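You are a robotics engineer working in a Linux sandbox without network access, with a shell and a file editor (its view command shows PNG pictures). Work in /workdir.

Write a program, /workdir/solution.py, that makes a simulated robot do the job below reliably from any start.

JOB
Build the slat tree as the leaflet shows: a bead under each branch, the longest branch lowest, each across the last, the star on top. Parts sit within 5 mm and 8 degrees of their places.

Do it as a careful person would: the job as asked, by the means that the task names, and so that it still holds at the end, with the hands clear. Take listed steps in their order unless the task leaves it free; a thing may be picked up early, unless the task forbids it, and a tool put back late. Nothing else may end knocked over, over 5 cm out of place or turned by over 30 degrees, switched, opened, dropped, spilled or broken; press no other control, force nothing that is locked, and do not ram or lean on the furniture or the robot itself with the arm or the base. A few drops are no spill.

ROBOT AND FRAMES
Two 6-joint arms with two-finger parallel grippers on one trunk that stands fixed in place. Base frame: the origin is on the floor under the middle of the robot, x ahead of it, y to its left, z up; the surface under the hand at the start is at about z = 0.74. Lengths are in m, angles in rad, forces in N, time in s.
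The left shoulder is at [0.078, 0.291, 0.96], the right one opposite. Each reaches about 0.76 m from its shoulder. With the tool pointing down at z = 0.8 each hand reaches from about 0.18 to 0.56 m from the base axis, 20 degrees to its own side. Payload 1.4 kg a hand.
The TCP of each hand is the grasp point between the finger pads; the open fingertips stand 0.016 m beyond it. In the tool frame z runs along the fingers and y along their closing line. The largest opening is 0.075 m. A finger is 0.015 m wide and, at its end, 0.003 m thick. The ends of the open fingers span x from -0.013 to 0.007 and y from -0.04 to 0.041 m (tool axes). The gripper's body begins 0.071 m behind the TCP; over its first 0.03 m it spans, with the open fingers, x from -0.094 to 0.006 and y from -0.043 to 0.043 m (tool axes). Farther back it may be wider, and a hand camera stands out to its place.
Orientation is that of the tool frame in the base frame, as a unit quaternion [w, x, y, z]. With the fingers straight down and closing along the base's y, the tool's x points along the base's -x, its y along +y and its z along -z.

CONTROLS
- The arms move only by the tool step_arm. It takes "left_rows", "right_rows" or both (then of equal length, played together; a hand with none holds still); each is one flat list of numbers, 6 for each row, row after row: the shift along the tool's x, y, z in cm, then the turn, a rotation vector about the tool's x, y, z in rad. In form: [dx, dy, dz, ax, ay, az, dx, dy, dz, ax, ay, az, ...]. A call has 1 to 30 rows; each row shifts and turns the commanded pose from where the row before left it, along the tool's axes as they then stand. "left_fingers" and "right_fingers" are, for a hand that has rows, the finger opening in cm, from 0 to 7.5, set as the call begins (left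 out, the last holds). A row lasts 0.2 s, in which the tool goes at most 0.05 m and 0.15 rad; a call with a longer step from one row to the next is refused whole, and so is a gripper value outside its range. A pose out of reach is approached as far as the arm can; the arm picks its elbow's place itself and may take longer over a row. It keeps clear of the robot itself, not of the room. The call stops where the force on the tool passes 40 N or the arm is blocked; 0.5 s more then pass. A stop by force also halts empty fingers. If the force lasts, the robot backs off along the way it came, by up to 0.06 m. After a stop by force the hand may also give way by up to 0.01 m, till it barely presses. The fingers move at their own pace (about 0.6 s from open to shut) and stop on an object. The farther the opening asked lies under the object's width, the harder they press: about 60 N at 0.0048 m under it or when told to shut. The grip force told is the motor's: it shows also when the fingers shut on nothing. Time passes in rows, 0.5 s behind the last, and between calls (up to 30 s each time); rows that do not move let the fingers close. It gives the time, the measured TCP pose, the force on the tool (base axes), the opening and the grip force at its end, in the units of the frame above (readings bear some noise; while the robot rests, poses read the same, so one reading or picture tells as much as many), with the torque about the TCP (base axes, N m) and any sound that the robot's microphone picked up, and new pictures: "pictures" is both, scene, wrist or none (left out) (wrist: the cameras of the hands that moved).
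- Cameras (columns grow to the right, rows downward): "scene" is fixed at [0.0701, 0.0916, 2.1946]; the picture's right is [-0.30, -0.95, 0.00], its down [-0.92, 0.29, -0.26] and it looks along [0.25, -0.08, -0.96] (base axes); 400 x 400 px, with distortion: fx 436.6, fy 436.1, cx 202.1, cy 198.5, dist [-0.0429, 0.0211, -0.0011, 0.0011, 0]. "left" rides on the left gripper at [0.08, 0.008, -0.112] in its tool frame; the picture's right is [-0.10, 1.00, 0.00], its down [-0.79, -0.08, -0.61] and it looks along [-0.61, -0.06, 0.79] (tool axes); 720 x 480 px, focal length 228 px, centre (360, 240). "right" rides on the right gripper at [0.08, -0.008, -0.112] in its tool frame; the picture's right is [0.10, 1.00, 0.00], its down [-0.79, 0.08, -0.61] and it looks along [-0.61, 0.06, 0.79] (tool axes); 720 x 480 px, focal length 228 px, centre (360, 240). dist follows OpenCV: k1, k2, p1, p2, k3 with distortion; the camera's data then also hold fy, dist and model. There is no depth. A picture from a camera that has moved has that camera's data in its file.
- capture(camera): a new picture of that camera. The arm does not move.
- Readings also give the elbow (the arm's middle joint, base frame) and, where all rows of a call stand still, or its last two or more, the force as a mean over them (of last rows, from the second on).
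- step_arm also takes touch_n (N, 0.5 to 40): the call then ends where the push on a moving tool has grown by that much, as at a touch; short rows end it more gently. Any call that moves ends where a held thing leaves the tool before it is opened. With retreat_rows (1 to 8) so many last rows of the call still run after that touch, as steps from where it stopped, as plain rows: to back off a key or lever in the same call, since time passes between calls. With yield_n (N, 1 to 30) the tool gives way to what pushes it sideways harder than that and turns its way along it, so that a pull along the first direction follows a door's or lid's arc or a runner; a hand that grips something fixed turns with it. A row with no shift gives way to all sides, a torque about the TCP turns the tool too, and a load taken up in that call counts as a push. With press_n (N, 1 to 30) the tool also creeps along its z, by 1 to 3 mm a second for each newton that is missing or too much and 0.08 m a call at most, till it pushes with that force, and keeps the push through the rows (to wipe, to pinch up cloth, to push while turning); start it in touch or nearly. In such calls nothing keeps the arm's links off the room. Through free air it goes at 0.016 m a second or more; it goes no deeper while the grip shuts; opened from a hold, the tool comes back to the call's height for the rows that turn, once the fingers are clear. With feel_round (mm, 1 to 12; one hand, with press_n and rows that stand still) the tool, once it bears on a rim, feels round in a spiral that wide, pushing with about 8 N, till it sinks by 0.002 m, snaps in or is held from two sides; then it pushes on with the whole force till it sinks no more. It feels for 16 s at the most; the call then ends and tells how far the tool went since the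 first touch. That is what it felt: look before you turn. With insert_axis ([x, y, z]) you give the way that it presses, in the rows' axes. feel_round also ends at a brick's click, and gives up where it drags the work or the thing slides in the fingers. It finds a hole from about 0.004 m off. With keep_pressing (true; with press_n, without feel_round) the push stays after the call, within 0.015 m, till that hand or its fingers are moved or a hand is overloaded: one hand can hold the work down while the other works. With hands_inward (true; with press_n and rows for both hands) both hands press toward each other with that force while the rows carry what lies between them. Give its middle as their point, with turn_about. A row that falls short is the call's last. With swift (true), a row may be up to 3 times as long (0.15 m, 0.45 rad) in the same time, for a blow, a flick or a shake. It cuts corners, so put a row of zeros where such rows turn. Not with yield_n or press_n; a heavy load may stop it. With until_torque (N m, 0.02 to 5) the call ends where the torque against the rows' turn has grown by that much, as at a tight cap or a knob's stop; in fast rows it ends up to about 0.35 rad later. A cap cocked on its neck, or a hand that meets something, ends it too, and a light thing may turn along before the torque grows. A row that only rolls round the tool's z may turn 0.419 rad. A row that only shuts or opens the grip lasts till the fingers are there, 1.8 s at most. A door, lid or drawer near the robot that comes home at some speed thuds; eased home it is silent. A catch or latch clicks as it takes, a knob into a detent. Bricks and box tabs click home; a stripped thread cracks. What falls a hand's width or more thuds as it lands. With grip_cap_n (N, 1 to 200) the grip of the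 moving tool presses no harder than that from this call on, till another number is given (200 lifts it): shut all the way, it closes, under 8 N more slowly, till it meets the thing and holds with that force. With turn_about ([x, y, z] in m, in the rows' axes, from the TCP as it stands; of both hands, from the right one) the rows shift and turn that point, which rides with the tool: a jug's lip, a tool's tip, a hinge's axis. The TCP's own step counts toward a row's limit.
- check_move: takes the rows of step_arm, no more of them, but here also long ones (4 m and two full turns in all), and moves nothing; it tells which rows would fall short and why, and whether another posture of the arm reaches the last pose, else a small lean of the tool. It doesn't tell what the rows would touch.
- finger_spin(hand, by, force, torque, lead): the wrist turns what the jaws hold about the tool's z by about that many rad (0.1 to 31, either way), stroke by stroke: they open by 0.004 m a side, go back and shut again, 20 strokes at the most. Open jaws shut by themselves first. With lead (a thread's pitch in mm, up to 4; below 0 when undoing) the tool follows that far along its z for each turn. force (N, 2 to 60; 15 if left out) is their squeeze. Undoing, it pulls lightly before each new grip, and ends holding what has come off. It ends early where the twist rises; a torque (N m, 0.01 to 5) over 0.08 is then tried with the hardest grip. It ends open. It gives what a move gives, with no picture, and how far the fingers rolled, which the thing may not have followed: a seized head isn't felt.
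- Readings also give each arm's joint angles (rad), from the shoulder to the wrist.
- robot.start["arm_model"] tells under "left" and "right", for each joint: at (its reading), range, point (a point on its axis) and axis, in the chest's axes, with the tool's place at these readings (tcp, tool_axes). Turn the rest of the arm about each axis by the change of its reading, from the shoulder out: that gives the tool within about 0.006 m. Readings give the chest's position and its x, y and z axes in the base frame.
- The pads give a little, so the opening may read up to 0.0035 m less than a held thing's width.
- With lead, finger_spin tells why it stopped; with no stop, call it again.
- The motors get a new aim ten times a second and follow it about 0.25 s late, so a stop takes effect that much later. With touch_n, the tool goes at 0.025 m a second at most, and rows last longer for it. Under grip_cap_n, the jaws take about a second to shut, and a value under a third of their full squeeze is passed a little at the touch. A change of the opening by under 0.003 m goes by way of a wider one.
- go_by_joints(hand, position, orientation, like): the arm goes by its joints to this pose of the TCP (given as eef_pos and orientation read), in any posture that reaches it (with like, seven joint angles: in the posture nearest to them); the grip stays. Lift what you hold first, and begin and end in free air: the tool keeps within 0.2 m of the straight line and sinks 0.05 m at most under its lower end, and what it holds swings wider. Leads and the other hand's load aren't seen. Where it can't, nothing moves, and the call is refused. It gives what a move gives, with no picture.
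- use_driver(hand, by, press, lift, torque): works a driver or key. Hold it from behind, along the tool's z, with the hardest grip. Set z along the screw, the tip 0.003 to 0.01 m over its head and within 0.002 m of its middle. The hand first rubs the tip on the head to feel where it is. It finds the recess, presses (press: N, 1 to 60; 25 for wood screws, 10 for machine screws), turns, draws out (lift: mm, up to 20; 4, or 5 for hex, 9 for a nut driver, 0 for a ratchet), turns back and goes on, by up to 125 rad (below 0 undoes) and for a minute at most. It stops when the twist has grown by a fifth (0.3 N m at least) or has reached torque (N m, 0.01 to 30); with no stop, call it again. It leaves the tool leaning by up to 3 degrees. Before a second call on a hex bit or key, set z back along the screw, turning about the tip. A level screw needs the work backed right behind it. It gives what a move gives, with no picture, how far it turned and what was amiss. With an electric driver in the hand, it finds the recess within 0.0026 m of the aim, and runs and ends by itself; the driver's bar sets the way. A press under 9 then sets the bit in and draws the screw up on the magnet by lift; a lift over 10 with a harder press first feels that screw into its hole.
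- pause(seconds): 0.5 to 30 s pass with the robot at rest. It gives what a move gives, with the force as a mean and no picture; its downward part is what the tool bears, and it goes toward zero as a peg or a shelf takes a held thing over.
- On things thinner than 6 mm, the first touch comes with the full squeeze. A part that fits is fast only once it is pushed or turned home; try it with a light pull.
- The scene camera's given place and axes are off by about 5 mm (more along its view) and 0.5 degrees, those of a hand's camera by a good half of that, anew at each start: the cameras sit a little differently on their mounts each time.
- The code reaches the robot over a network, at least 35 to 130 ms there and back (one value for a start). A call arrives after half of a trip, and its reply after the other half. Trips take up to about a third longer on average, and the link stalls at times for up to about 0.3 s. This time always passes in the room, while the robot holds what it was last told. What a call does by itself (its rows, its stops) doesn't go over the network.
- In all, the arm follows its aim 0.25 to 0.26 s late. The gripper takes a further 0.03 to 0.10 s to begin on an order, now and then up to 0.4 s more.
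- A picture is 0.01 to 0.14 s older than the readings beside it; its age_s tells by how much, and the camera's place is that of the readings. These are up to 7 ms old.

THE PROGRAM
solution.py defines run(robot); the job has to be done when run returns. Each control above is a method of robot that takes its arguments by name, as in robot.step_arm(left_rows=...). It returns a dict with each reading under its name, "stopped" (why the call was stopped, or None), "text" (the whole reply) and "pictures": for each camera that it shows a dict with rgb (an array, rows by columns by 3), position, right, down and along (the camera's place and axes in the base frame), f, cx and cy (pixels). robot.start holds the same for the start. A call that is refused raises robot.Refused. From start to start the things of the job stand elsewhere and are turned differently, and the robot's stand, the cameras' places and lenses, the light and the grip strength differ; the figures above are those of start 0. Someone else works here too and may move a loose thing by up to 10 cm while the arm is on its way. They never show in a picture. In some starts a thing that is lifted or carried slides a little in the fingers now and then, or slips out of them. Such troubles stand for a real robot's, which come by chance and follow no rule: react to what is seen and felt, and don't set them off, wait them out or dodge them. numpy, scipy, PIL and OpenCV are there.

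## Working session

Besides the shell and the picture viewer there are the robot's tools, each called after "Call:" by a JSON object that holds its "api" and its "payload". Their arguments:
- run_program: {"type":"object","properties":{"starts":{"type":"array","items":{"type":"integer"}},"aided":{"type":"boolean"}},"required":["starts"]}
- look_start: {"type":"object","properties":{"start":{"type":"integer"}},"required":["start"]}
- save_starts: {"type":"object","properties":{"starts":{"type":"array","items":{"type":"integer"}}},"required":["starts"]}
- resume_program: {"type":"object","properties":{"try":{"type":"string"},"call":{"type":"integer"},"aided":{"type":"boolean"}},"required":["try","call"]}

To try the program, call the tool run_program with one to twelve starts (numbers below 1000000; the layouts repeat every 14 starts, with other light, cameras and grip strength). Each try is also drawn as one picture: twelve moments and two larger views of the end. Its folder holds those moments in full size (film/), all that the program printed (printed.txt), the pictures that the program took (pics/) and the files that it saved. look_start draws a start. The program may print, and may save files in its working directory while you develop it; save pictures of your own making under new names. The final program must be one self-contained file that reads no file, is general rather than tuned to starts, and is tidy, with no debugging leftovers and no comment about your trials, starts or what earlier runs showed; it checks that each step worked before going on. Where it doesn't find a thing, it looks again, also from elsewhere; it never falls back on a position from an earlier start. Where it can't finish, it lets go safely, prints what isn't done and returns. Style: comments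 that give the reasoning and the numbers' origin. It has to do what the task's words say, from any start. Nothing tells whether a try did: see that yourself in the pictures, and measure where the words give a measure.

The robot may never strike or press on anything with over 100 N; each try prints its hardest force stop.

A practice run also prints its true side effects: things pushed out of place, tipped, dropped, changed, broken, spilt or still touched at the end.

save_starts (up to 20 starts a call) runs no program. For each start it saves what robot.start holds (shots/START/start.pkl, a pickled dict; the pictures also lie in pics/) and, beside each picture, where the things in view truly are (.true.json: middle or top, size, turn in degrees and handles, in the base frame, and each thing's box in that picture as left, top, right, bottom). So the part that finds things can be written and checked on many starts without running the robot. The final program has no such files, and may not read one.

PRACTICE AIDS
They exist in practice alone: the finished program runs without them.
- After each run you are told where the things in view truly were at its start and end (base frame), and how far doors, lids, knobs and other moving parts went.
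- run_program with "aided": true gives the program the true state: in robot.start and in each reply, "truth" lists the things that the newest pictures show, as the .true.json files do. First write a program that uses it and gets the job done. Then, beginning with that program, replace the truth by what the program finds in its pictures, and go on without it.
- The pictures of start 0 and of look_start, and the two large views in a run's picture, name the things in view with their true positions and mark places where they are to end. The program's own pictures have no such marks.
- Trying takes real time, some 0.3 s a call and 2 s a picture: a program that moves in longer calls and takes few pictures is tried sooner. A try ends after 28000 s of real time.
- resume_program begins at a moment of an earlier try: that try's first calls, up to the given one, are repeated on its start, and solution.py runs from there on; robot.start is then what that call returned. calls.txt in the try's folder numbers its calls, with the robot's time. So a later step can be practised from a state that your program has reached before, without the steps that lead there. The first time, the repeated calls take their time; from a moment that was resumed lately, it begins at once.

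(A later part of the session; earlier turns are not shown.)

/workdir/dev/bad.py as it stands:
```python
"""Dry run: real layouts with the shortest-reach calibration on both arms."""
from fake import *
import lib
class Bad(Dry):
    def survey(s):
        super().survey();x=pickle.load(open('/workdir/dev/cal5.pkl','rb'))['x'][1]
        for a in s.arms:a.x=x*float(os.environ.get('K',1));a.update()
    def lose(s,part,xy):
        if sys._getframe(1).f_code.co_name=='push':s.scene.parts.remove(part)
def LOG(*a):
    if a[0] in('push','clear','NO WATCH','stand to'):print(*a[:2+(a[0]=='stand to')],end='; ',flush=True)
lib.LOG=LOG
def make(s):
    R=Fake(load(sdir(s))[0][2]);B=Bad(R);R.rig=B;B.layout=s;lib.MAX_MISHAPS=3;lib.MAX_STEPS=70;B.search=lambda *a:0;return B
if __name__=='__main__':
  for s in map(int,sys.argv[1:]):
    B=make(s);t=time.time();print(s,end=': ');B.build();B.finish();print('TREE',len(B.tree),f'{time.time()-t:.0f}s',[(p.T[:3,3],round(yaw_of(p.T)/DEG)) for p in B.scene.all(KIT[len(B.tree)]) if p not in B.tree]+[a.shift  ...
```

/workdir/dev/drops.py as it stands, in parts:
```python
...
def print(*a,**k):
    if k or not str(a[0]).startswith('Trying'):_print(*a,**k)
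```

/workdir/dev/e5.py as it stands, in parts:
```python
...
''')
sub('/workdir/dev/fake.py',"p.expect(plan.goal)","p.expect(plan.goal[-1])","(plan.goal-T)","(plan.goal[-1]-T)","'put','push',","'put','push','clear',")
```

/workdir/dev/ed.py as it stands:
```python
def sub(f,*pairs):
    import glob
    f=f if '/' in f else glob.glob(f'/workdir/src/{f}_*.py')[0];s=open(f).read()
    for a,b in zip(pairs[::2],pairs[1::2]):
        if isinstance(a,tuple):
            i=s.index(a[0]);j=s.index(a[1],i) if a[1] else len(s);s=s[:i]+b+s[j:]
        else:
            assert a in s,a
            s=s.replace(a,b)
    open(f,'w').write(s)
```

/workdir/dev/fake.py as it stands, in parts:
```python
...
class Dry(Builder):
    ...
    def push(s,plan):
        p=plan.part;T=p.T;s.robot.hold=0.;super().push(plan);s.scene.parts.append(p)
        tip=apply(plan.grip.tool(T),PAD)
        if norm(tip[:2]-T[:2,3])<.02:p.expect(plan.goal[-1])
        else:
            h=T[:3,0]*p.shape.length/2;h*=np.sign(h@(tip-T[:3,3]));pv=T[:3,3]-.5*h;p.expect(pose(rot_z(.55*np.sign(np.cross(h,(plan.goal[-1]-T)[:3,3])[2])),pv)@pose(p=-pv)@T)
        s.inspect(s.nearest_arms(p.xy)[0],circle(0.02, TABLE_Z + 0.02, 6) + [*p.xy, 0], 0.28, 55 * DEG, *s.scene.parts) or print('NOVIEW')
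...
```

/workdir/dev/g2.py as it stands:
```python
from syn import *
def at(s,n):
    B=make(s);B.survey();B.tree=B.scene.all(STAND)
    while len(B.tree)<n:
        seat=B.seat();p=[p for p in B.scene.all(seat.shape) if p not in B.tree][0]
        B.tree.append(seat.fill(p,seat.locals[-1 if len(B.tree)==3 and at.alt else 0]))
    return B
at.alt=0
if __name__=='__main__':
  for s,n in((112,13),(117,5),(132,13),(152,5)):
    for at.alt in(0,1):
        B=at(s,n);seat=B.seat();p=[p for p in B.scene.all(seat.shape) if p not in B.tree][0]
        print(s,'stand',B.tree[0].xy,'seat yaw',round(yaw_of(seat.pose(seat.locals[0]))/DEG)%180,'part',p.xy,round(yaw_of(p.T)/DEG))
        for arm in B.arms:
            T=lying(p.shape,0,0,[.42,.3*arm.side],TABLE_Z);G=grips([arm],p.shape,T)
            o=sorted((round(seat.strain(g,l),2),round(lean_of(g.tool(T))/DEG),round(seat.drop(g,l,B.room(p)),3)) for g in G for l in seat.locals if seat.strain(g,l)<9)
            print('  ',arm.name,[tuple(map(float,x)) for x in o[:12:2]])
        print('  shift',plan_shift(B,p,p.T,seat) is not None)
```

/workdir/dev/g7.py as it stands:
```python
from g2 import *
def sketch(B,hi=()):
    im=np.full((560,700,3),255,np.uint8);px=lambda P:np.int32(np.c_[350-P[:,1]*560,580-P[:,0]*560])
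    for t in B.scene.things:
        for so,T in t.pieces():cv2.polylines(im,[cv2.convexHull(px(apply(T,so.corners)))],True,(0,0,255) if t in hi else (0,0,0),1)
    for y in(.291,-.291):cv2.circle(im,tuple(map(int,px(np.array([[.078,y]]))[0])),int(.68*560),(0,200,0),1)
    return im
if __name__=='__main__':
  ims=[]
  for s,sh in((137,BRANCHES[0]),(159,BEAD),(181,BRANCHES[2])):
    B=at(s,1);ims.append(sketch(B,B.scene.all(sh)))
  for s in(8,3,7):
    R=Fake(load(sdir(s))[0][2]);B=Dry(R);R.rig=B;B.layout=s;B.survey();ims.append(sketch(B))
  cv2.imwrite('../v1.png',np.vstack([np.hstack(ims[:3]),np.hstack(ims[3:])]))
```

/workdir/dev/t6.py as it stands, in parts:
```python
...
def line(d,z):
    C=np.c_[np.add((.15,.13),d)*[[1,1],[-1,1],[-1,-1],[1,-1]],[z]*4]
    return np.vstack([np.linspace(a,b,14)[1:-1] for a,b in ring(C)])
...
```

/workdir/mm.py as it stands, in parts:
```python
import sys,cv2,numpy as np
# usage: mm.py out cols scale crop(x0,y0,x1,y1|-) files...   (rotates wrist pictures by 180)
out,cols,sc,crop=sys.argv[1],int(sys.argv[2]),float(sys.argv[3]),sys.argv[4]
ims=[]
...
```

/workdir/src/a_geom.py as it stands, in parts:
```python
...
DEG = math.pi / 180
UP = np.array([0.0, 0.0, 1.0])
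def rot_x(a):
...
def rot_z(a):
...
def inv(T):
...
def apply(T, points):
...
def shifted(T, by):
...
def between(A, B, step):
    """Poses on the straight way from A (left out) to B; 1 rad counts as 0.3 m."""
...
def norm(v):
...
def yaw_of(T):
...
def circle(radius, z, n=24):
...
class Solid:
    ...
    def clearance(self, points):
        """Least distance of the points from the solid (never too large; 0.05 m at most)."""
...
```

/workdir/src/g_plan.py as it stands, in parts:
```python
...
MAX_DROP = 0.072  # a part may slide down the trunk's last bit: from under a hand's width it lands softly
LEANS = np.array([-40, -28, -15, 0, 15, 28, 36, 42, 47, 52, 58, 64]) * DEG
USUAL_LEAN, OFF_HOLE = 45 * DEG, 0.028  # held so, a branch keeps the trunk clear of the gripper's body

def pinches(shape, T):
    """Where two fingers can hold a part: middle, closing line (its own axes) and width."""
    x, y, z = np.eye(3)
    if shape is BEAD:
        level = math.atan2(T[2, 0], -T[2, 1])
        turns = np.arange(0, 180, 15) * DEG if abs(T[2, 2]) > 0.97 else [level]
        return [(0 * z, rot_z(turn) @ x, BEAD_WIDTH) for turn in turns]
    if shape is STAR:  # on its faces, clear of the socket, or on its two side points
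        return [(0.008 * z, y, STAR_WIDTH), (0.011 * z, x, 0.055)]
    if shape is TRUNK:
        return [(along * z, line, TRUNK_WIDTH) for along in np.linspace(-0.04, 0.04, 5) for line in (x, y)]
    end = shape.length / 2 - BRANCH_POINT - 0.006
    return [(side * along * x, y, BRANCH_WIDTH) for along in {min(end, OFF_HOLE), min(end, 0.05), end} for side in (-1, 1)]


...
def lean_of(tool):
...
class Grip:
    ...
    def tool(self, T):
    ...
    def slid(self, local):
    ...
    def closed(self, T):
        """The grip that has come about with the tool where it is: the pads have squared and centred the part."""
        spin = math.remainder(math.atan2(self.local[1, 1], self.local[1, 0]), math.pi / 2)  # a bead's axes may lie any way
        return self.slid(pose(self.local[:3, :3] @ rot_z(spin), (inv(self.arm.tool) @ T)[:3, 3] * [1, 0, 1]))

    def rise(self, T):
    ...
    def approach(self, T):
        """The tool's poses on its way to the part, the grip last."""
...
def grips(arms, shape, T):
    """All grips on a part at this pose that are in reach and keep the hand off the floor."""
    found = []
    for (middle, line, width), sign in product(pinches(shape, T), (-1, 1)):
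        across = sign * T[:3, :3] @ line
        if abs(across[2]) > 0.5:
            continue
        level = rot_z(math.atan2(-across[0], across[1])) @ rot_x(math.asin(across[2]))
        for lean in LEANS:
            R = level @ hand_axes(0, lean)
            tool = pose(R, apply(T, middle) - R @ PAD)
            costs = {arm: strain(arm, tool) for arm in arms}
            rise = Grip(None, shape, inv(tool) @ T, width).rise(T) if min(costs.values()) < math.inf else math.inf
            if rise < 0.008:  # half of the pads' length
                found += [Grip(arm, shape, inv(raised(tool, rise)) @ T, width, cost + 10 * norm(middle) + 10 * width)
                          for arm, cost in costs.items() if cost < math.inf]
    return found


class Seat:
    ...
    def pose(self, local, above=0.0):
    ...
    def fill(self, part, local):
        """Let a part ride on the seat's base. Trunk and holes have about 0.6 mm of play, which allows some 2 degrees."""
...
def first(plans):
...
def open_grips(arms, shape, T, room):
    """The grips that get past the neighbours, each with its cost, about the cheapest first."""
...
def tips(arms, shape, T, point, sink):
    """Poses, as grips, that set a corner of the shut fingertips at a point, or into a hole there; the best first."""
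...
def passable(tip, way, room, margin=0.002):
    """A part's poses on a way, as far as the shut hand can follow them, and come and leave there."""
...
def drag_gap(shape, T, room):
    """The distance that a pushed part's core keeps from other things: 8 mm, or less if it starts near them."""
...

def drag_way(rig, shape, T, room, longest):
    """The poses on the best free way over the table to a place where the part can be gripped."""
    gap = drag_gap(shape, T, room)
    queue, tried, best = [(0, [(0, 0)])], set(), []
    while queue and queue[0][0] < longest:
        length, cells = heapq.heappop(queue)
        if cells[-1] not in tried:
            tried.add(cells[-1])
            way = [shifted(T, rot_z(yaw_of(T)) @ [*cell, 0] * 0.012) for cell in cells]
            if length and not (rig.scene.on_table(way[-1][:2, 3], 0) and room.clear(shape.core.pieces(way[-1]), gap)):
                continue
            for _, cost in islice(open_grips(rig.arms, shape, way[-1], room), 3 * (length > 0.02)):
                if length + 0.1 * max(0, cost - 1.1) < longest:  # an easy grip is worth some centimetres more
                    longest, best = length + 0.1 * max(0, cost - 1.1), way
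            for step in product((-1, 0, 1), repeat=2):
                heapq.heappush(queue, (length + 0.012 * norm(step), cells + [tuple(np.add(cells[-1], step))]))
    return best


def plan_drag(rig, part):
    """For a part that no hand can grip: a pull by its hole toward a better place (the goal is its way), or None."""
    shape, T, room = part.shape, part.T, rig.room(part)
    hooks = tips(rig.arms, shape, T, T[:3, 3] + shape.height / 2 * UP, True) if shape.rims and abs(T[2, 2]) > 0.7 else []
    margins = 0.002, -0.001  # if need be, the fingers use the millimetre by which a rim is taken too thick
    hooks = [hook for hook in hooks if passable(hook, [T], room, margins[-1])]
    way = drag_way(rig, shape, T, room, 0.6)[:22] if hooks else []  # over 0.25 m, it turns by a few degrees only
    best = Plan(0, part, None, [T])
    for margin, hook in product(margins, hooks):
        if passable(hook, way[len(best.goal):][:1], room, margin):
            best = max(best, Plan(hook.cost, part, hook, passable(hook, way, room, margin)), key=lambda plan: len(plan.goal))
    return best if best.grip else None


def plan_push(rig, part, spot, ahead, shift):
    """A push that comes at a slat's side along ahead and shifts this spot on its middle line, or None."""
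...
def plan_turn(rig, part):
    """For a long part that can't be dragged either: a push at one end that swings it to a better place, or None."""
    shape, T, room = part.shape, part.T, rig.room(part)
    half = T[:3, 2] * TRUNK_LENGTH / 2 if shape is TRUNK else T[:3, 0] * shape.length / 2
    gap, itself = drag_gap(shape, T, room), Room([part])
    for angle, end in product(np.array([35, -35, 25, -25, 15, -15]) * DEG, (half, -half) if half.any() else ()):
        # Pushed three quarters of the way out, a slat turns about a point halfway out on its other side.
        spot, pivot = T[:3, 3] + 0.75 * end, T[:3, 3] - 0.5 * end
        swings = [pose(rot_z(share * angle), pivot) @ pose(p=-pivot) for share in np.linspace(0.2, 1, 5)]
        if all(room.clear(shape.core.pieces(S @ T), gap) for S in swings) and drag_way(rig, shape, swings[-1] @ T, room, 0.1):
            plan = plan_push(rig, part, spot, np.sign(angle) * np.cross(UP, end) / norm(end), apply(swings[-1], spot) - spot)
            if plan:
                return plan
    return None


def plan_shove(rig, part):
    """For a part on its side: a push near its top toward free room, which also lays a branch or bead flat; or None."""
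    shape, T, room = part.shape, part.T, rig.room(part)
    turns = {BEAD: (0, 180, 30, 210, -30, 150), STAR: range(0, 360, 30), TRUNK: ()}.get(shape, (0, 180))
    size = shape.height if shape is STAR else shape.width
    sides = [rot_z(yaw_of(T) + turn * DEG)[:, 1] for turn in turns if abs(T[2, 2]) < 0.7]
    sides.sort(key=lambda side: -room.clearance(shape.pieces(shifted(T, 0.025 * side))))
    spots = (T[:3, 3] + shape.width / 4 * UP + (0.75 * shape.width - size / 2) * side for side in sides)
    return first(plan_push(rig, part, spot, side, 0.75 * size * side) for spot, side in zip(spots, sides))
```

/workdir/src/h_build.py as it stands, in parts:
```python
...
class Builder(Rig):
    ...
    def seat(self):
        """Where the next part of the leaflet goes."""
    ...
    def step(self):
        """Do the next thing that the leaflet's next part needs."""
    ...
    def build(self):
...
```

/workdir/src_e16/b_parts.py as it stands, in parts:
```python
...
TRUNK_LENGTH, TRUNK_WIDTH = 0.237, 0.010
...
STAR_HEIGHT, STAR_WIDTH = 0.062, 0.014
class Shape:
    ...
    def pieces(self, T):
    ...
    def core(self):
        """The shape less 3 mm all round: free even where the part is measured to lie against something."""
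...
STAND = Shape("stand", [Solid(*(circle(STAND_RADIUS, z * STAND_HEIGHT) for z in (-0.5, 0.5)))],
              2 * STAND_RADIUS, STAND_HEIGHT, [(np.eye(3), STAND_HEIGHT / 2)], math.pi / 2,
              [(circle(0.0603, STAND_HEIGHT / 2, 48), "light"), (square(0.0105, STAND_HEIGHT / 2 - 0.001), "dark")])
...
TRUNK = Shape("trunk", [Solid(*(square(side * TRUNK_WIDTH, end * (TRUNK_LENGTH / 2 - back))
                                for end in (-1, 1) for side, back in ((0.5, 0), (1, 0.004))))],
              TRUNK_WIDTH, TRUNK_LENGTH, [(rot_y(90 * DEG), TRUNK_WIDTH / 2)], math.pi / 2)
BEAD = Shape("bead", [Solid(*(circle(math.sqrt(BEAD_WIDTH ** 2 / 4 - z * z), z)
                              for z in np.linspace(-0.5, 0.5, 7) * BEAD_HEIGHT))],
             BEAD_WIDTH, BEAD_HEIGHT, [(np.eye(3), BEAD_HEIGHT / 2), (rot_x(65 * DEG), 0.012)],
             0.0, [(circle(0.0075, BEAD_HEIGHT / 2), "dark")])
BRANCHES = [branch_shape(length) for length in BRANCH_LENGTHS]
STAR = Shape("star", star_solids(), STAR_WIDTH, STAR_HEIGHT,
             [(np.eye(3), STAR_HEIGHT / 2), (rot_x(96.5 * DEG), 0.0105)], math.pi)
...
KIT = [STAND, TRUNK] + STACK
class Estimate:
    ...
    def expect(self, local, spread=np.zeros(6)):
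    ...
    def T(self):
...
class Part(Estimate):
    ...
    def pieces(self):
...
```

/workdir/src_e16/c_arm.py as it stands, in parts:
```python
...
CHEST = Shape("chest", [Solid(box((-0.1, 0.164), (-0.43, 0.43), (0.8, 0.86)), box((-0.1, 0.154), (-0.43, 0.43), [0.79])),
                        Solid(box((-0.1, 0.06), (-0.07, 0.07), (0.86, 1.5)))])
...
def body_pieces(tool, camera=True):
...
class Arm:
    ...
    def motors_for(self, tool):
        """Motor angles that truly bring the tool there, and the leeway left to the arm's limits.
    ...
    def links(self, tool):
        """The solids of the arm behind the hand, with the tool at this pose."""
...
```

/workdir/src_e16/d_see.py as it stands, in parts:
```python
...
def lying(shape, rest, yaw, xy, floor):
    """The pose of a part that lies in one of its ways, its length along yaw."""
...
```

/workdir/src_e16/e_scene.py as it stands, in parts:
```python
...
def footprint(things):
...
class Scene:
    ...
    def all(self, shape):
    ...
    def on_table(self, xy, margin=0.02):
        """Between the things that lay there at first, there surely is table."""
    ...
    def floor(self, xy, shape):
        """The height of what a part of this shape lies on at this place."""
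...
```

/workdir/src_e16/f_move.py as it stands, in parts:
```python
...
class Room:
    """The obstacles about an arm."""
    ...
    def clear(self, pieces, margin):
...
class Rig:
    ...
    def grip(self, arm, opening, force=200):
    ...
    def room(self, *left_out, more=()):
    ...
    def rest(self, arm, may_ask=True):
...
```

```bash
cd /workdir/dev; cat > g8.py <<'E'
from bad import *
import bad
from g7 import sketch
lib.LOG=bad.LOG
s=int(sys.argv[1]);B=bad.make(s);lib.MAX_MISHAPS=1;B.build()
p=[p for p in B.scene.all(KIT[len(B.tree)]) if p not in B.tree][0];T=p.T;room=B.room(p);seat=B.seat()
cv2.imwrite(f'../w{s}.png',sketch(B,[p]))
G=grips(B.arms,p.shape,T);print('grips',len(G),'open',len(list(open_grips(B.arms,p.shape,T,room))))
for g in sorted(G,key=lambda g:g.cost)[:8]:
    w=g.approach(T);print(g.arm.name,round(lean_of(w[-1])/DEG),w[-1][:3,2],[round(float(g.arm.motors_for(t)[1]),3) for t in w],round(room.clearance(g.arm.links(w[-1]),stop=-1),3),[round(room.clearance(body_pieces(t),stop=-1),3) for t in w])
if p.shape.rims:
    H=tips(B.arms,p.shape,T,T[:3,3]+p.shape.height/2*UP,True);P=[h for h in H if passable(h,[T],room,-.001)];W=drag_way(B,p.shape,T,room,.6);print('hooks',len(H),len(P),'way',[w[:2,3] for w in W[::3]])
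E
(python3 g8.py 5 >o1.txt 2>&1 & (python3 g8.py 10;python3 g8.py 13) > o2.txt 2>&1; wait; cat o1.txt o2.txt | cut -c1-400); cd ..; python3 mm.py v1.png 3 1 - w5.png w10.png w13.png
```

```text
Trying again: no hand gets at the 158 mm branch
grips 0 open 0
hooks 6 0 way []
push 180 mm branch; push 92 mm branch; push 48 mm branch; Trying again: no hand gets at the star
grips 0 open 0
stand to [0. 0. 0.] 12.000000000000002; Trying again: no hand gets at the bead
grips 16 open 0
left 52 [ 0.724 -0.311 -0.616] [0.586, 0.39, 0.385] -0.005 [np.float64(-0.011), np.float64(-0.01), np.float64(-0.013)]
left 52 [ 0.619 -0.488 -0.616] [0.539, 0.351, 0.346] 0.013 [np.float64(-0.006), np.float64(-0.011), np.float64(-0.01)]
left 52 [ 0.78  -0.113 -0.616] [0.497, 0.315, 0.311] -0.026 [np.float64(-0.019), np.float64(-0.019), np.float64(-0.021)]
left 47 [ 0.672 -0.289 -0.682] [0.398, 0.221, 0.221] -0.004 [np.float64(-0.008), np.float64(0.0), np.float64(-0.013)]
right 52 [ 0.732  0.292 -0.616] [0.404, 0.209, 0.205] -0.023 [np.float64(-0.009), np.float64(-0.01), np.float64(-0.017)]
right 52 [ 0.631  0.471 -0.616] [0.399, 0.206, 0.201] -0.001 [np.float64(-0.004), np.float64(-0.003), np.float64(-0.002)]
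left 52 [ 0.471 -0.631 -0.616] [0.357, 0.198, 0.195] 0.02 [np.float64(0.011), np.float64(0.005), np.float64(0.005)]
left 47 [ 0.574 -0.453 -0.682] [0.355, 0.186, 0.186] 0.019 [np.float64(0.001), np.float64(-0.006), np.float64(-0.008)]
hooks 276 5 way [array([0.619, 0.022])]
```

View /workdir/v1.png

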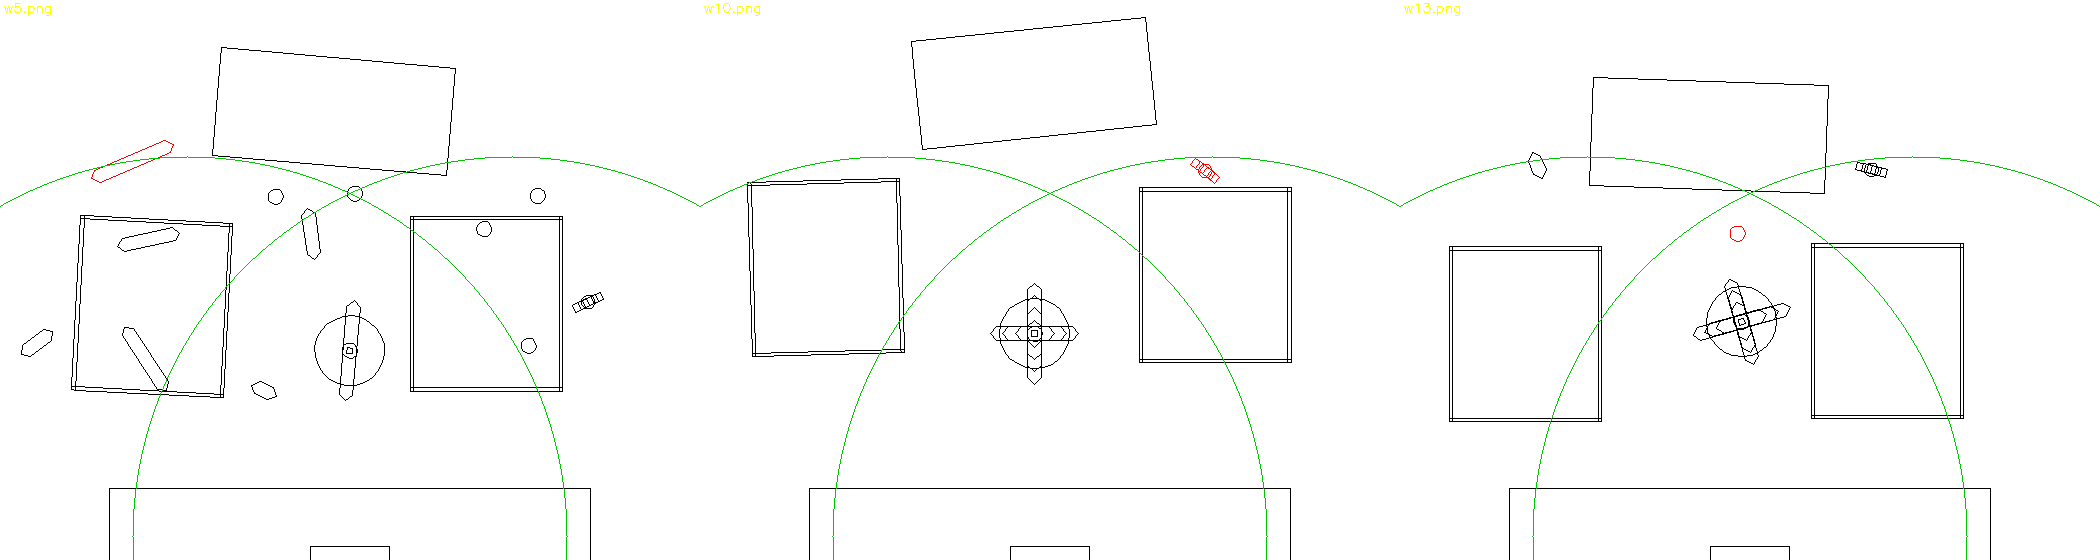

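```bash
cd /workdir/dev; head -5 ../runs/025_start47/log.txt | cut -c1-250; cat > g9.py <<'E'
import bad
from bad import *
for s,n in((5,5),(10,16),(7,16),(13,16),(3,15),(7,15),(13,15)):
  out=[]
  for K in(0,.3,.5,.6,.7,.8,.9,1,1.2):
    os.environ['K']=str(K);B=bad.make(s);B.survey();B.tree=B.scene.all(STAND)
    while len(B.tree)<n:
        seat=B.seat();p=[p for p in B.scene.all(seat.shape) if p not in B.tree][0];B.tree.append(seat.fill(p,seat.locals[0]))
    p=[p for p in B.scene.all(KIT[n]) if p not in B.tree][0]
    r='grip' if list(islice(open_grips(B.arms,p.shape,p.T,B.room(p)),1)) else 'drag' if plan_drag(B,p) else 'turn' if plan_turn(B,p) else 'NONE'
    out.append(f'{B.arms[1].shift[0]*1e3:.0f}:{r}')
  print(s,p.shape.name,*out,flush=True)
E
python3 g9.py
```

```text
[26 15s] stand stand 0.00/0
[28 16s] stand stand 0.00/0
[30 16s] stand stand 0.00/0
[30 16s] take trunk right 28.0 1.1257
[34 17s] before trunk 0.82/196
5 158 mm branch 1:turn -6:turn -10:NONE -12:NONE -15:NONE -17:NONE -19:NONE -21:NONE -26:NONE
10 star 1:grip -6:NONE -10:NONE -12:NONE -15:NONE -17:NONE -19:NONE -21:NONE -26:NONE
7 star 1:grip -6:grip -10:grip -12:grip -15:grip -17:grip -19:grip -21:grip -26:NONE
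13 star 1:grip -6:grip -10:grip -12:grip -15:grip -17:NONE -19:NONE -21:NONE -26:NONE
3 48 mm branch 1:drag -6:drag -10:drag -12:drag -15:drag -17:drag -19:drag -21:drag -26:NONE
7 48 mm branch 1:drag -6:drag -10:drag -12:drag -15:drag -17:drag -19:drag -21:drag -26:NONE
13 48 mm branch 1:grip -6:drag -10:drag -12:drag -15:drag -17:drag -19:drag -21:drag -26:drag
```

```bash
cd /workdir/dev; cat > g10.py <<'E'
import bad
from bad import *
x,y,z=np.eye(3)
opts={'now':[(0.008 * z, y, STAR_WIDTH), (0.011 * z, x, 0.055)],
'A14':[(0.011*z,rot_z(b*DEG)@x,.057) for b in(-14,14)],
'A20':[(0.011*z,rot_z(b*DEG)@x,.057) for b in(-20,20)],
'near':[(0.008*z+k*.017*x,y,.014) for k in(-1,1)],
'top':[(0.021*z,rot_z(b*DEG)@x,.018) for b in range(0,180,15)],
'mid':[(0.011*z,rot_z(b*DEG)@x,.055) for b in range(0,180,15)],
'sock':[(-0.021*z,rot_z(b*DEG)@x,.036) for b in range(0,180,15)]}
lib.LEANS=np.arange(46,76,2)*DEG
for s in(10,13,7):
  for name,P in opts.items():
    lib.pinches=lambda *a:P
    last=None
    for K in np.arange(0,2,.1):
      os.environ['K']=str(K);B=bad.make(s);B.survey();p=B.scene.all(STAR)[0];B.scene.parts=[p]
      g=first(open_grips(B.arms[1:],p.shape,p.T,B.room(p)))
      if not g:break
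      last=round(B.arms[1].shift[0]*1e3),round(lean_of(g[0].tool(p.T))/DEG)
    print(s,name,last,end=' | ',flush=True)
  print()
print(B.arms[0].limits)
E
python3 g10.py; python3 - <<'E'
import glob,pickle,numpy as np
for f in sorted(glob.glob('/workdir/dev/cal*.pkl'))[:0]:pass
E
sed -n 1,30p rp.py
```

```text
10 now (-1, 58) | 10 A14 (-19, 62) | 10 A20 (-24, 62) | 10 near None | 10 top (-33, 66) | 10 mid (-28, 62) | 10 sock (-15, 52) | 
13 now (-15, 58) | 13 A14 (-19, 58) | 13 A20 (-21, 58) | 13 near None | 13 top (-26, 62) | 13 mid (-19, 58) | 13 sock (-10, 52) | 
7 now (-24, 58) | 7 A14 None | 7 A20 (-1, 58) | 7 near (-35, 60) | 7 top (-41, 66) | 7 mid (-37, 62) | 7 sock (-21, 52) | 
[[-2.583  3.019]
 [-1.536  2.059]
 [ 0.035  3.054]
 [-1.536  1.536]
 [ 0.035  3.107]
 [-2.059  2.059]]
"""Replay: run the current source against a recorded run's replies (no robot); stops where the calls differ."""
from lib import *
import lib
class Stop(BaseException):pass
class Replay:
    class Refused(Exception):pass
    def __init__(s,d,upto):
        s.L=load(d);s.i=0;s.upto=upto;s.start=s.get(0)
    def get(s,i):
        r=s.L[i][2]
        if isinstance(r,str):raise s.Refused(r)
        s.last=dict(r,pictures={c:pic(p) for c,p in r['pictures'].items()});return s.last
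    def __getattr__(s,n):
        def f(**k):
            s.i+=1
            if s.i>s.upto or s.i>=len(s.L):raise Stop
            n0,k0,_=s.L[s.i]
            if n0!=n or set(k)!=set(k0) or any(np.shape(k[a])!=np.shape(k0[a]) or (not isinstance(k[a],str) and not np.allclose(k[a],k0[a],atol=.05)) for a in k):print('DIFFERS at',s.i);raise Stop
            return s.get(s.i)
        return f
def replay(d,upto,log=False):
    R=Replay('/workdir/runs/'+d,upto);B=Builder(R);lib.SHOW=lambda *a:0;lib.LOG=(lambda *a:print(R.i,*a)) if log else lambda *a:0
    try:B.build()
    except Stop:pass
    return B
if __name__=='__main__':
    B=replay(sys.argv[1],int(sys.argv[2]))
    for a in B.arms:print(a.name,a.errors['zero']/DEG,a.errors['sag']/DEG,a.errors['foot'])
```

```bash
cd /workdir/dev; cat > e18.py <<'E'
from ed import sub
sub('g','''    if shape is STAR:  # on its faces, clear of the socket, or on its two side points
        return [(0.008 * z, y, STAR_WIDTH), (0.011 * z, x, 0.055)]
''','''    if shape is STAR:  # on its faces, clear of the socket, or on its two side points, if need be from corner to corner
        lines = [rot_z(skew * DEG) @ x for skew in (0, -10, 10, -18, 18)]
        return [(0.008 * z, y, STAR_WIDTH)] + [(0.011 * z, line, abs(line) @ [0.055, STAR_WIDTH, 0]) for line in lines]
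''',
'''        level = rot_z(math.atan2(-across[0], across[1])) @ rot_x(math.asin(across[2]))
''','''        level = rot_z(math.atan2(-across[0], across[1])) @ rot_x(math.asin(across[2]))
        unsure = 10 * (norm(middle) + width) + 10 * abs(line[0] * line[1]) * (shape is STAR)  # off centre, wide or askew
''','cost + 10 * norm(middle) + 10 * width)','cost + unsure)',
'52, 58, 64]) * DEG','52, 58, 61, 64]) * DEG',
'''        return self.slid(pose(self.local[:3, :3] @ rot_z(spin), (inv(self.arm.tool) @ T)[:3, 3] * [1, 0, 1]))
''','''        R = self.local[:3, :3] @ rot_z(spin if self.shape is BEAD else 0)
        return self.slid(pose(R, (inv(self.arm.tool) @ T)[:3, 3] * [1, 0, 1]))
''',
'''def plan_drag(rig, part):
''','''def plan_drag(rig, part, swing=np.eye(4)):
''','''    shape, T, room = part.shape, part.T, rig.room(part)
    hooks =''','''    shape, T, room = part.shape, swing @ part.T, rig.room(part)
    hooks =''',
("    gap, itself = drag_gap(shape, T, room), Room([part])\n    for angle","def plan_shove"),'''    gap, turns = drag_gap(shape, T, room), []
    for angle, end in product(np.array([35, -35, 25, -25, 15, -15]) * DEG, (half, -half) if half.any() else ()):
        # Pushed three quarters of the way out, a slat turns about a point halfway out on its other side.
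        spot, pivot = T[:3, 3] + 0.75 * end, T[:3, 3] - 0.5 * end
        swings = [pose(rot_z(share * angle), pivot) @ pose(p=-pivot) for share in np.linspace(0.2, 1, 5)]
        if all(room.clear(shape.core.pieces(S @ T), gap) for S in swings):
            plan = plan_push(rig, part, spot, np.sign(angle) * np.cross(UP, end) / norm(end), apply(swings[-1], spot) - spot)
            if plan and drag_way(rig, shape, swings[-1] @ T, room, 0.1):
                return plan
            turns.append((plan, swings[-1]))
    return first(plan for plan, swing in turns if plan and plan_drag(rig, part, swing))


''')
E
python3 e18.py; (python3 g9.py > o1.txt 2>&1 & python3 syn.py 137 181 > o2.txt 2>&1; wait; cat o1.txt o2.txt | cut -c1-400)
```

```text
5 158 mm branch 1:turn -6:turn -10:NONE -12:NONE -15:NONE -17:NONE -19:NONE -21:NONE -26:NONE
10 star 1:grip -6:grip -10:grip -12:grip -15:grip -17:grip -19:grip -21:grip -26:NONE
7 star 1:grip -6:grip -10:grip -12:grip -15:grip -17:grip -19:grip -21:grip -26:NONE
13 star 1:grip -6:grip -10:grip -12:grip -15:grip -17:grip -19:grip -21:grip -26:NONE
3 48 mm branch 1:drag -6:drag -10:drag -12:drag -15:drag -17:drag -19:drag -21:drag -26:NONE
7 48 mm branch 1:drag -6:drag -10:drag -12:drag -15:drag -17:drag -19:drag -21:drag -26:NONE
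13 48 mm branch 1:grip -6:drag -10:drag -12:drag -15:drag -17:drag -19:drag -21:drag -26:drag
137: push 180 mm branch; push 180 mm branch; push 158 mm branch; push bead; push 48 mm branch; push 48 mm branch; TREE 17 45s 
181: stand to [-20.   0.   0.] -11.999999999999998 inf 0.4834229853668669; push 158 mm branch; push 136 mm branch; push 136 mm branch; push 136 mm branch; push 136 mm branch; Trying again: no hand gets at the 136 mm branch
push neighbour; clear bead; Trying again: no hand gets at the 136 mm branch
Trying again: no hand gets at the 136 mm branch
TREE 7 74s [(array([0.725, 0.063, 0.746]), 45), array([0.51 , 0.054])]
```

```bash
cd /workdir/dev; cat > g11.py <<'E'
import bad
from bad import *
for K in(.3,.5,.8,1):
    os.environ['K']=str(K);B=bad.make(5);B.survey();p=B.scene.all(BRANCHES[1])[0];T=p.T;room=B.room(p);shape=p.shape;half=T[:3,0]*shape.length/2
    print('K',K)
    for angle, end in product(np.array([35, -35, 25, -25, 15, -15]) * DEG, (half, -half)):
        spot, pivot = T[:3, 3] + 0.75 * end, T[:3, 3] - 0.5 * end
        S=pose(rot_z(angle), pivot) @ pose(p=-pivot)
        if room.clear(shape.core.pieces(S@T),.008):
            pl=plan_push(B, p, spot, np.sign(angle) * np.cross(UP, end) / norm(end), apply(S, spot) - spot)
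            P=S@T;H=[h for h in tips(B.arms,shape,P,P[:3,3]+.006*UP,True) if passable(h,[P],room,-.001)]
            print(round(angle/DEG),spot[:2],P[:2,3],'push',bool(pl),'hooks',len(H),'way',len(drag_way(B,shape,P,room,.6)) if H else None)
E
python3 g11.py
```

```text
K 0.3
35 [0.724 0.443] [0.729 0.373] push False hooks 47 way 3
35 [0.771 0.334] [0.766 0.404] push False hooks 9 way 7
-35 [0.724 0.443] [0.771 0.391] push True hooks 10 way 0
-35 [0.771 0.334] [0.724 0.386] push False hooks 55 way 0
25 [0.724 0.443] [0.734 0.378] push True hooks 40 way 6
25 [0.771 0.334] [0.761 0.398] push False hooks 10 way 9
-25 [0.724 0.443] [0.764 0.391] push True hooks 9 way 0
-25 [0.771 0.334] [0.731 0.385] push False hooks 45 way 0
15 [0.724 0.443] [0.739 0.383] push True hooks 27 way 0
15 [0.771 0.334] [0.756 0.393] push True hooks 16 way 0
-15 [0.724 0.443] [0.757 0.391] push True hooks 16 way 0
-15 [0.771 0.334] [0.738 0.385] push False hooks 27 way 0
K 0.5
35 [0.724 0.443] [0.729 0.373] push False hooks 33 way 4
35 [0.771 0.334] [0.766 0.404] push False hooks 2 way 8
-35 [0.724 0.443] [0.771 0.391] push False hooks 4 way 0
-35 [0.771 0.334] [0.724 0.386] push False hooks 45 way 0
25 [0.724 0.443] [0.734 0.378] push False hooks 26 way 6
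25 [0.771 0.334] [0.761 0.398] push False hooks 8 way 9
-25 [0.724 0.443] [0.764 0.391] push True hooks 6 way 0
-25 [0.771 0.334] [0.731 0.385] push False hooks 29 way 0
15 [0.724 0.443] [0.739 0.383] push False hooks 19 way 0
15 [0.771 0.334] [0.756 0.393] push False hooks 8 way 0
-15 [0.724 0.443] [0.757 0.391] push True hooks 8 way 0
-15 [0.771 0.334] [0.738 0.385] push False hooks 19 way 0
K 0.8
35 [0.724 0.443] [0.729 0.373] push False hooks 15 way 4
35 [0.771 0.334] [0.766 0.404] push False hooks 0 way None
-35 [0.724 0.443] [0.771 0.391] push False hooks 0 way None
-35 [0.771 0.334] [0.724 0.386] push False hooks 23 way 0
25 [0.724 0.443] [0.734 0.378] push False hooks 12 way 0
25 [0.771 0.334] [0.761 0.398] push False hooks 3 way 0
-25 [0.724 0.443] [0.764 0.391] push False hooks 0 way None
-25 [0.771 0.334] [0.731 0.385] push False hooks 12 way 0
15 [0.724 0.443] [0.739 0.383] push False hooks 9 way 0
15 [0.771 0.334] [0.756 0.393] push False hooks 2 way 0
-15 [0.724 0.443] [0.757 0.391] push True hooks 2 way 0
-15 [0.771 0.334] [0.738 0.385] push False hooks 9 way 0
K 1
35 [0.724 0.443] [0.729 0.373] push False hooks 9 way 6
35 [0.771 0.334] [0.766 0.404] push False hooks 0 way None
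-35 [0.724 0.443] [0.771 0.391] push False hooks 0 way None
-35 [0.771 0.334] [0.724 0.386] push False hooks 14 way 0
25 [0.724 0.443] [0.734 0.378] push False hooks 4 way 0
25 [0.771 0.334] [0.761 0.398] push False hooks 0 way None
-25 [0.724 0.443] [0.764 0.391] push False hooks 0 way None
-25 [0.771 0.334] [0.731 0.385] push False hooks 6 way 0
15 [0.724 0.443] [0.739 0.383] push False hooks 4 way 0
15 [0.771 0.334] [0.756 0.393] push False hooks 0 way None
-15 [0.724 0.443] [0.757 0.391] push True hooks 0 way None
-15 [0.771 0.334] [0.738 0.385] push False hooks 4 way 0
```

```bash
cd /workdir/dev; cat > g11.py <<'E'
import bad
from bad import *
for K in map(float,sys.argv[1:]):
  for d in((-.012,0),(-.024,0),(-.036,0),(-.024,-.03),(-.024,.04),(-.05,.1)):
    os.environ['K']=str(K);B=bad.make(5);B.survey();p=B.scene.all(BRANCHES[1])[0];T0=p.T;T=p.expect(shifted(T0,[*d,0])).T;room=B.room(p);shape=p.shape;half=T[:3,0]*shape.length/2
    print('K',K,d,'hooks',sum(len(passable(h,[T0,T],room,-.001))==2 for h in tips(B.arms,shape,T0,T0[:3,3]+.006*UP,True)),end=': ');t=time.time()
    for angle, end in product(np.array([35, 25, 15]) * DEG, (half, -half)):
        spot, pivot = T[:3, 3] + 0.75 * end, T[:3, 3] - 0.5 * end
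        S=pose(rot_z(angle), pivot) @ pose(p=-pivot)
        if room.clear(shape.core.pieces(S@T),.008):
            pl=plan_push(B, p, spot, np.sign(angle) * np.cross(UP, end) / norm(end), apply(S, spot) - spot)
            if pl:print(round(angle/DEG),spot[:2],'way',len(drag_way(B,shape,S@T,room,.6)),end='; ')
    print(round(time.time()-t),flush=True)
E
(python3 g11.py .5 > o1.txt 2>&1 & python3 g11.py .8 > o2.txt 2>&1; wait; cat o1.txt o2.txt | cut -c1-400); grep -n "def on_table" -A8 ../src/e_scene.py; grep -n "def footprint" -A5 ../src/*.py; ls ../runs/005_start5/pics | head -3
```

```text
K 0.5 (-0.012, 0) hooks 12: 25 [0.712 0.443] way 0; 15 [0.712 0.443] way 0; 15 [0.759 0.334] way 0; 6
K 0.5 (-0.024, 0) hooks 12: 25 [0.747 0.334] way 0; 15 [0.7   0.443] way 0; 15 [0.747 0.334] way 0; 6
K 0.5 (-0.036, 0) hooks 12: 25 [0.735 0.334] way 7; 15 [0.735 0.334] way 0; 4
K 0.5 (-0.024, -0.03) hooks 12: 25 [0.747 0.304] way 6; 15 [0.7   0.413] way 0; 15 [0.747 0.304] way 0; 5
K 0.5 (-0.024, 0.04) hooks 12: 15 [0.7   0.483] way 0; 15 [0.747 0.374] way 0; 5
K 0.5 (-0.05, 0.1) hooks 12: 35 [0.721 0.434] way 0; 25 [0.674 0.543] way 14; 25 [0.721 0.434] way 0; 15 [0.674 0.543] way 0; 15 [0.721 0.434] way 0; 4
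K 0.8 (-0.012, 0) hooks 4: 4
K 0.8 (-0.024, 0) hooks 4: 15 [0.7   0.443] way 0; 15 [0.747 0.334] way 0; 5
K 0.8 (-0.036, 0) hooks 4: 15 [0.735 0.334] way 0; 4
K 0.8 (-0.024, -0.03) hooks 4: 15 [0.7   0.413] way 0; 15 [0.747 0.304] way 0; 5
K 0.8 (-0.024, 0.04) hooks 4: 3
K 0.8 (-0.05, 0.1) hooks 4: 25 [0.674 0.543] way 14; 25 [0.721 0.434] way 0; 15 [0.674 0.543] way 0; 15 [0.721 0.434] way 0; 6
203:    def on_table(self, xy, margin=0.02):
204-        """Between the things that lay there at first, there surely is table."""
205-        return cv2.pointPolygonTest(self.area, tuple(map(float, xy)), True) > margin
206-
207-    def floor(self, xy, shape):
208-        """The height of what a part of this shape lies on at this place."""
209-        for stand in self.all(STAND):
210-            if shape is not STAND and norm(xy - stand.xy) < STAND_RADIUS:
211-                return stand.T[2, 3] + STAND_HEIGHT / 2
../src/e_scene.py:75:def footprint(things):
../src/e_scene.py-76-    return hull_of(np.vstack([apply(thing.T, thing.shape.corners)[:, :2] for thing in things]))
../src/e_scene.py-77-
../src/e_scene.py-78-
../src/e_scene.py-79-def seek_tree(views, tree):
../src/e_scene.py-80-    """The stand's pose, within 12 cm and 20 degrees of the last, that puts the tree's parts on their colours."""
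000_left.json
000_left.png
000_right.json
```

```bash
cd /workdir/dev; cp -r ../src ../src_e18; cat > e19.py <<'E'
from ed import sub
sub('g',("def drag_way(","    gap = drag_gap(shape, T, room)\n    queue"),'''def drag_way(rig, shape, T, room, longest=0.6):
    """The poses on the best free way over the table to a place where the part can be gripped."""
''',
("def plan_drag(","    hooks = tips("),'''def half_of(shape, T):
    """From a slat's middle to one of its ends; zero for other parts."""
    return T[:3, 2] * TRUNK_LENGTH / 2 if shape is TRUNK else T[:3, 0] * shape.length / 2


def remoteness(arms, shape, T):
    """How far from its shoulder a wrist has to be for a grip: on a slat, it is 0.1 m beyond an end."""
    half = half_of(shape, T)
    wrists = T[:3, 3] + np.outer((-1, 1), half + 0.1 * half / max(norm(half), 0.01))
    return cdist(wrists[:, :2], [arm.foot[:2] for arm in arms]).min()


def nearer_way(rig, shape, T, room):
    """The poses on the straight way that brings a part nearest to a grip, and leaves it room to swing."""
    def free(S):
        return rig.scene.on_table(S[:2, 3], 0) and room.clear(shape.pieces(S), gap)

    gap = max(room.clearance(shape.pieces(T), 0.025) - 0.002, 0)
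    lines = [[T, *takewhile(free, between(T, shifted(T, pull), 0.012))] for pull in circle(0.15, 0)]
    ways = [line[:n + 1] for line in lines for n in range(len(line))]
    return min(ways, key=lambda way: remoteness(rig.arms, shape, way[-1]) + LEAST_GAIN * (len(way) > 1))


def plan_drag(rig, part, find_way=drag_way):
    """For a part that no hand can grip: a pull by its hole toward a better place (the goal is its way), or None."""
    shape, T, room = part.shape, part.T, rig.room(part)
''','way = drag_way(rig, shape, T, room, 0.6)[:22]','way = find_way(rig, shape, T, room)[:22]',
("    half = T[:3, 2] * TRUNK_LENGTH / 2 if shape is TRUNK else T[:3, 0] * shape.length / 2\n    gap, turns","    for angle, end"),'''    half, gap = half_of(shape, T), drag_gap(shape, T, room)
    least, nearest = remoteness(rig.arms, shape, T) - LEAST_GAIN, None
''',
("            turns.append((plan, swings[-1]))","def plan_shove"),'''            if plan and remoteness(rig.arms, shape, swings[-1] @ T) < least:
                least, nearest = remoteness(rig.arms, shape, swings[-1] @ T), plan
    return nearest or plan_drag(rig, part, nearer_way)  # at the edge of reach it takes several small steps


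''',
"USUAL_LEAN, OFF_HOLE =","LEAST_GAIN = 0.008  # in reach, for a push to be worth while: twice its usual miss\nUSUAL_LEAN, OFF_HOLE =")
sub('/workdir/dev/fake.py',"rot_z(.55*np.sign(","rot_z(norm((plan.goal[-1]-T)[:3,3])/(1.25*norm(h)+.012)*np.sign(","if norm(tip[:2]-T[:2,3])<.02:","if abs(apply(inv(T),apply(plan.grip.tool(T),np.array([0,0,.0157])))[1])<.014 and abs(apply(inv(T),apply(plan.grip.tool(T),np.array([0,0,.0157])))[0])<.014:")
E
python3 e19.py; cat > far.py <<'E'
"""One far part in a real layout: is it got at?"""
import bad
from bad import *
def trial(seed):
    r=np.random.default_rng(seed);s=seed%14 if seed>=10 else 5;os.environ['K']=str([.5,.65,.8,1][seed] if seed<10 else r.choice([0,.3,.6]));B=bad.make(s);B.survey();B.tree=B.scene.all(STAND)
    n=5 if seed<10 else 3+2*r.integers(7)
    while len(B.tree)<n:
        seat=B.seat();p=[p for p in B.scene.all(seat.shape) if p not in B.tree][0];B.tree.append(seat.fill(p,seat.locals[0]))
    p=B.scene.all(KIT[n])[0];room=B.room(p)
    while seed>=10:
        xy=np.array([.078,.291])+r.uniform(.6,.68)*rot_z(r.uniform(-.5,.7))[:2,0];T=lying(p.shape,0,r.uniform(0,6.28),xy,B.scene.floor(xy,p.shape))
        if room.clear(p.shape.pieces(T),.01) and B.scene.on_table(xy,-.06):p.expect(T);B.scene.area=footprint([t for t in B.scene.things if t.shape is not CHEST]);break
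    T0=p.T;t=time.time();k=0
    for a in B.arms:B.rest(a)
    for k in range(14):
        if first(open_grips(B.arms,p.shape,p.T,B.room(p))):break
        with suppress(Mishap):B.step()
    print(seed,'K',os.environ['K'],p.shape.name,T0[:2,3],round(yaw_of(T0)/DEG)%180,'OK' if k<13 else 'FAIL',k,round(time.time()-t),'s',flush=True);return B,p
if __name__=='__main__':
    lib.LOG=lambda *a:0
    for s in sys.argv[1:]:trial(int(s))
E
(timeout 560 python3 far.py 0 1 2 3 $(seq 10 29) > o1.txt 2>&1 & (python3 syn.py 137 181; timeout 400 python3 far.py $(seq 30 49)) > o2.txt 2>&1; wait; cat o1.txt o2.txt | cut -c1-300)
```

```text
0 K 0.5 158 mm branch [0.747 0.388] 113 OK 3 15 s
1 K 0.65 158 mm branch [0.747 0.388] 113 FAIL 13 110 s
2 K 0.8 158 mm branch [0.747 0.388] 113 FAIL 13 104 s
3 K 1 158 mm branch [0.747 0.388] 113 FAIL 13 112 s
10 K 0.6 48 mm branch [0.621 0.583] 54 OK 0 0 s
11 K 0.0 180 mm branch [0.72  0.207] 114 OK 1 1 s
12 K 0.3 158 mm branch [0.69  0.152] 61 OK 2 4 s
13 K 0.6 48 mm branch [0.632 0.577] 30 OK 0 0 s
14 K 0.0 70 mm branch [0.721 0.394] 94 OK 1 1 s
15 K 0.6 92 mm branch [0.705 0.321] 171 OK 0 0 s
16 K 0.3 114 mm branch [0.702 0.218] 61 OK 1 1 s
17 K 0.6 70 mm branch [0.682 0.394] 132 OK 1 1 s
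18 K 0.6 136 mm branch [0.727 0.184] 30 OK 1 1 s
19 K 0.3 136 mm branch [0.752 0.307] 147 OK 1 1 s
20 K 0.6 158 mm branch [0.72  0.513] 161 OK 1 1 s
21 K 0.0 70 mm branch [0.705 0.31 ] 56 OK 1 1 s
22 K 0.6 136 mm branch [0.647 0.055] 55 OK 1 1 s
23 K 0.0 92 mm branch [0.678 0.42 ] 125 OK 1 1 s
24 K 0.3 136 mm branch [0.705 0.076] 83 OK 2 4 s
25 K 0.3 158 mm branch [0.657 0.132] 177 OK 0 0 s
26 K 0.6 114 mm branch [0.643 0.039] 76 FAIL 13 100 s
27 K 0.0 92 mm branch [0.69  0.465] 142 OK 1 1 s
28 K 0.3 70 mm branch [0.688 0.367] 44 OK 0 0 s
29 K 0.6 180 mm branch [0.664 0.515] 130 OK 1 3 s
137: push 180 mm branch; push 180 mm branch; push 158 mm branch; push bead; push 48 mm branch; push 48 mm branch; TREE 17 42s 
181: stand to [-20.   0.   0.] -11.999999999999998 inf 0.4834229853668669; push 158 mm branch; push 136 mm branch; push 136 mm branch; push 136 mm branch; push 136 mm branch; Trying again: no hand gets at the 136 mm branch
push neighbour; clear bead; Trying again: no hand gets at the 136 mm branch
Trying again: no hand gets at the 136 mm branch
TREE 7 83s [(array([0.706, 0.064, 0.746]), 61), array([0.51 , 0.054])]
30 K 0.0 158 mm branch [0.687 0.278] 33 OK 0 0 s
31 K 0.3 48 mm branch [0.666 0.005] 18 OK 0 0 s
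32 K 0.6 158 mm branch [0.723 0.26 ] 116 OK 1 1 s
33 K 0.6 114 mm branch [0.724 0.246] 92 OK 2 4 s
34 K 0.0 180 mm branch [0.749 0.38 ] 72 OK 5 19 s
35 K 0.0 136 mm branch [0.669 0.409] 27 OK 0 0 s
36 K 0.3 158 mm branch [0.692 0.341] 97 OK 2 4 s
37 K 0.0 92 mm branch [0.703 0.316] 173 OK 0 0 s
38 K 0.0 114 mm branch [ 0.685 -0.004] 120 OK 1 1 s
39 K 0.6 114 mm branch [0.68  0.149] 173 OK 0 0 s
40 K 0.3 70 mm branch [0.69  0.429] 83 OK 4 7 s
41 K 0.3 48 mm branch [0.698 0.425] 171 OK 0 0 s
42 K 0.0 70 mm branch [0.743 0.312] 82 OK 1 1 s
43 K 0.3 92 mm branch [0.699 0.293] 162 OK 0 0 s
44 K 0.6 180 mm branch [0.748 0.223] 105 OK 1 1 s
45 K 0.6 92 mm branch [0.726 0.285] 62 OK 1 1 s
46 K 0.3 48 mm branch [0.675 0.187] 44 OK 1 1 s
47 K 0.0 70 mm branch [0.737 0.329] 37 OK 1 1 s
48 K 0.0 136 mm branch [0.721 0.366] 70 OK 1 2 s
49 K 0.0 136 mm branch [0.734 0.374] 138 OK 1 1 s
```

```bash
cd /workdir/dev; cat > g12.py <<'E'
from far import *
import far
from g7 import sketch
op=bad.Bad.push;trail=[]
def push(s,plan):
    op(s,plan);print(plan.part.shape.name,plan.part.xy,round(yaw_of(plan.part.T)/DEG),round(remoteness(s.arms,plan.part.shape,plan.part.T),3));trail.append(Part(plan.part.shape,plan.part.T))
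bad.Bad.push=push;lib.LOG=lambda *a:0
mr=Builder.make_room
def m(s,p):
    s.step=lambda:0
bad.Bad.make_room=m
for s in sys.argv[1:]:
    trail.clear();B,p=trial(int(s));B.scene.fixtures+=trail;cv2.imwrite(f'../w{s}.png',sketch(B,trail+[p]))
E
(python3 g12.py 1 26 > o1.txt 2>&1 & python3 g12.py 2 > o2.txt 2>&1; wait; cat o1.txt o2.txt | cut -c1-300); cd ..; python3 mm.py v1.png 3 1 - w1.png w2.png w26.png;
```

```text
158 mm branch [0.715 0.356] 113 0.625
158 mm branch [0.728 0.365] 137 0.569
158 mm branch [0.728 0.331] 137 0.558
1 K 0.65 158 mm branch [0.747 0.388] 113 FAIL 13 39 s
114 mm branch [0.65  0.037] -119 0.552
114 mm branch [0.657 0.032] -135 0.534
26 K 0.6 114 mm branch [0.643 0.039] 76 FAIL 13 26 s
158 mm branch [0.715 0.356] 113 0.625
158 mm branch [0.728 0.365] 137 0.569
158 mm branch [0.728 0.331] 137 0.558
2 K 0.8 158 mm branch [0.747 0.388] 113 FAIL 13 39 s
```

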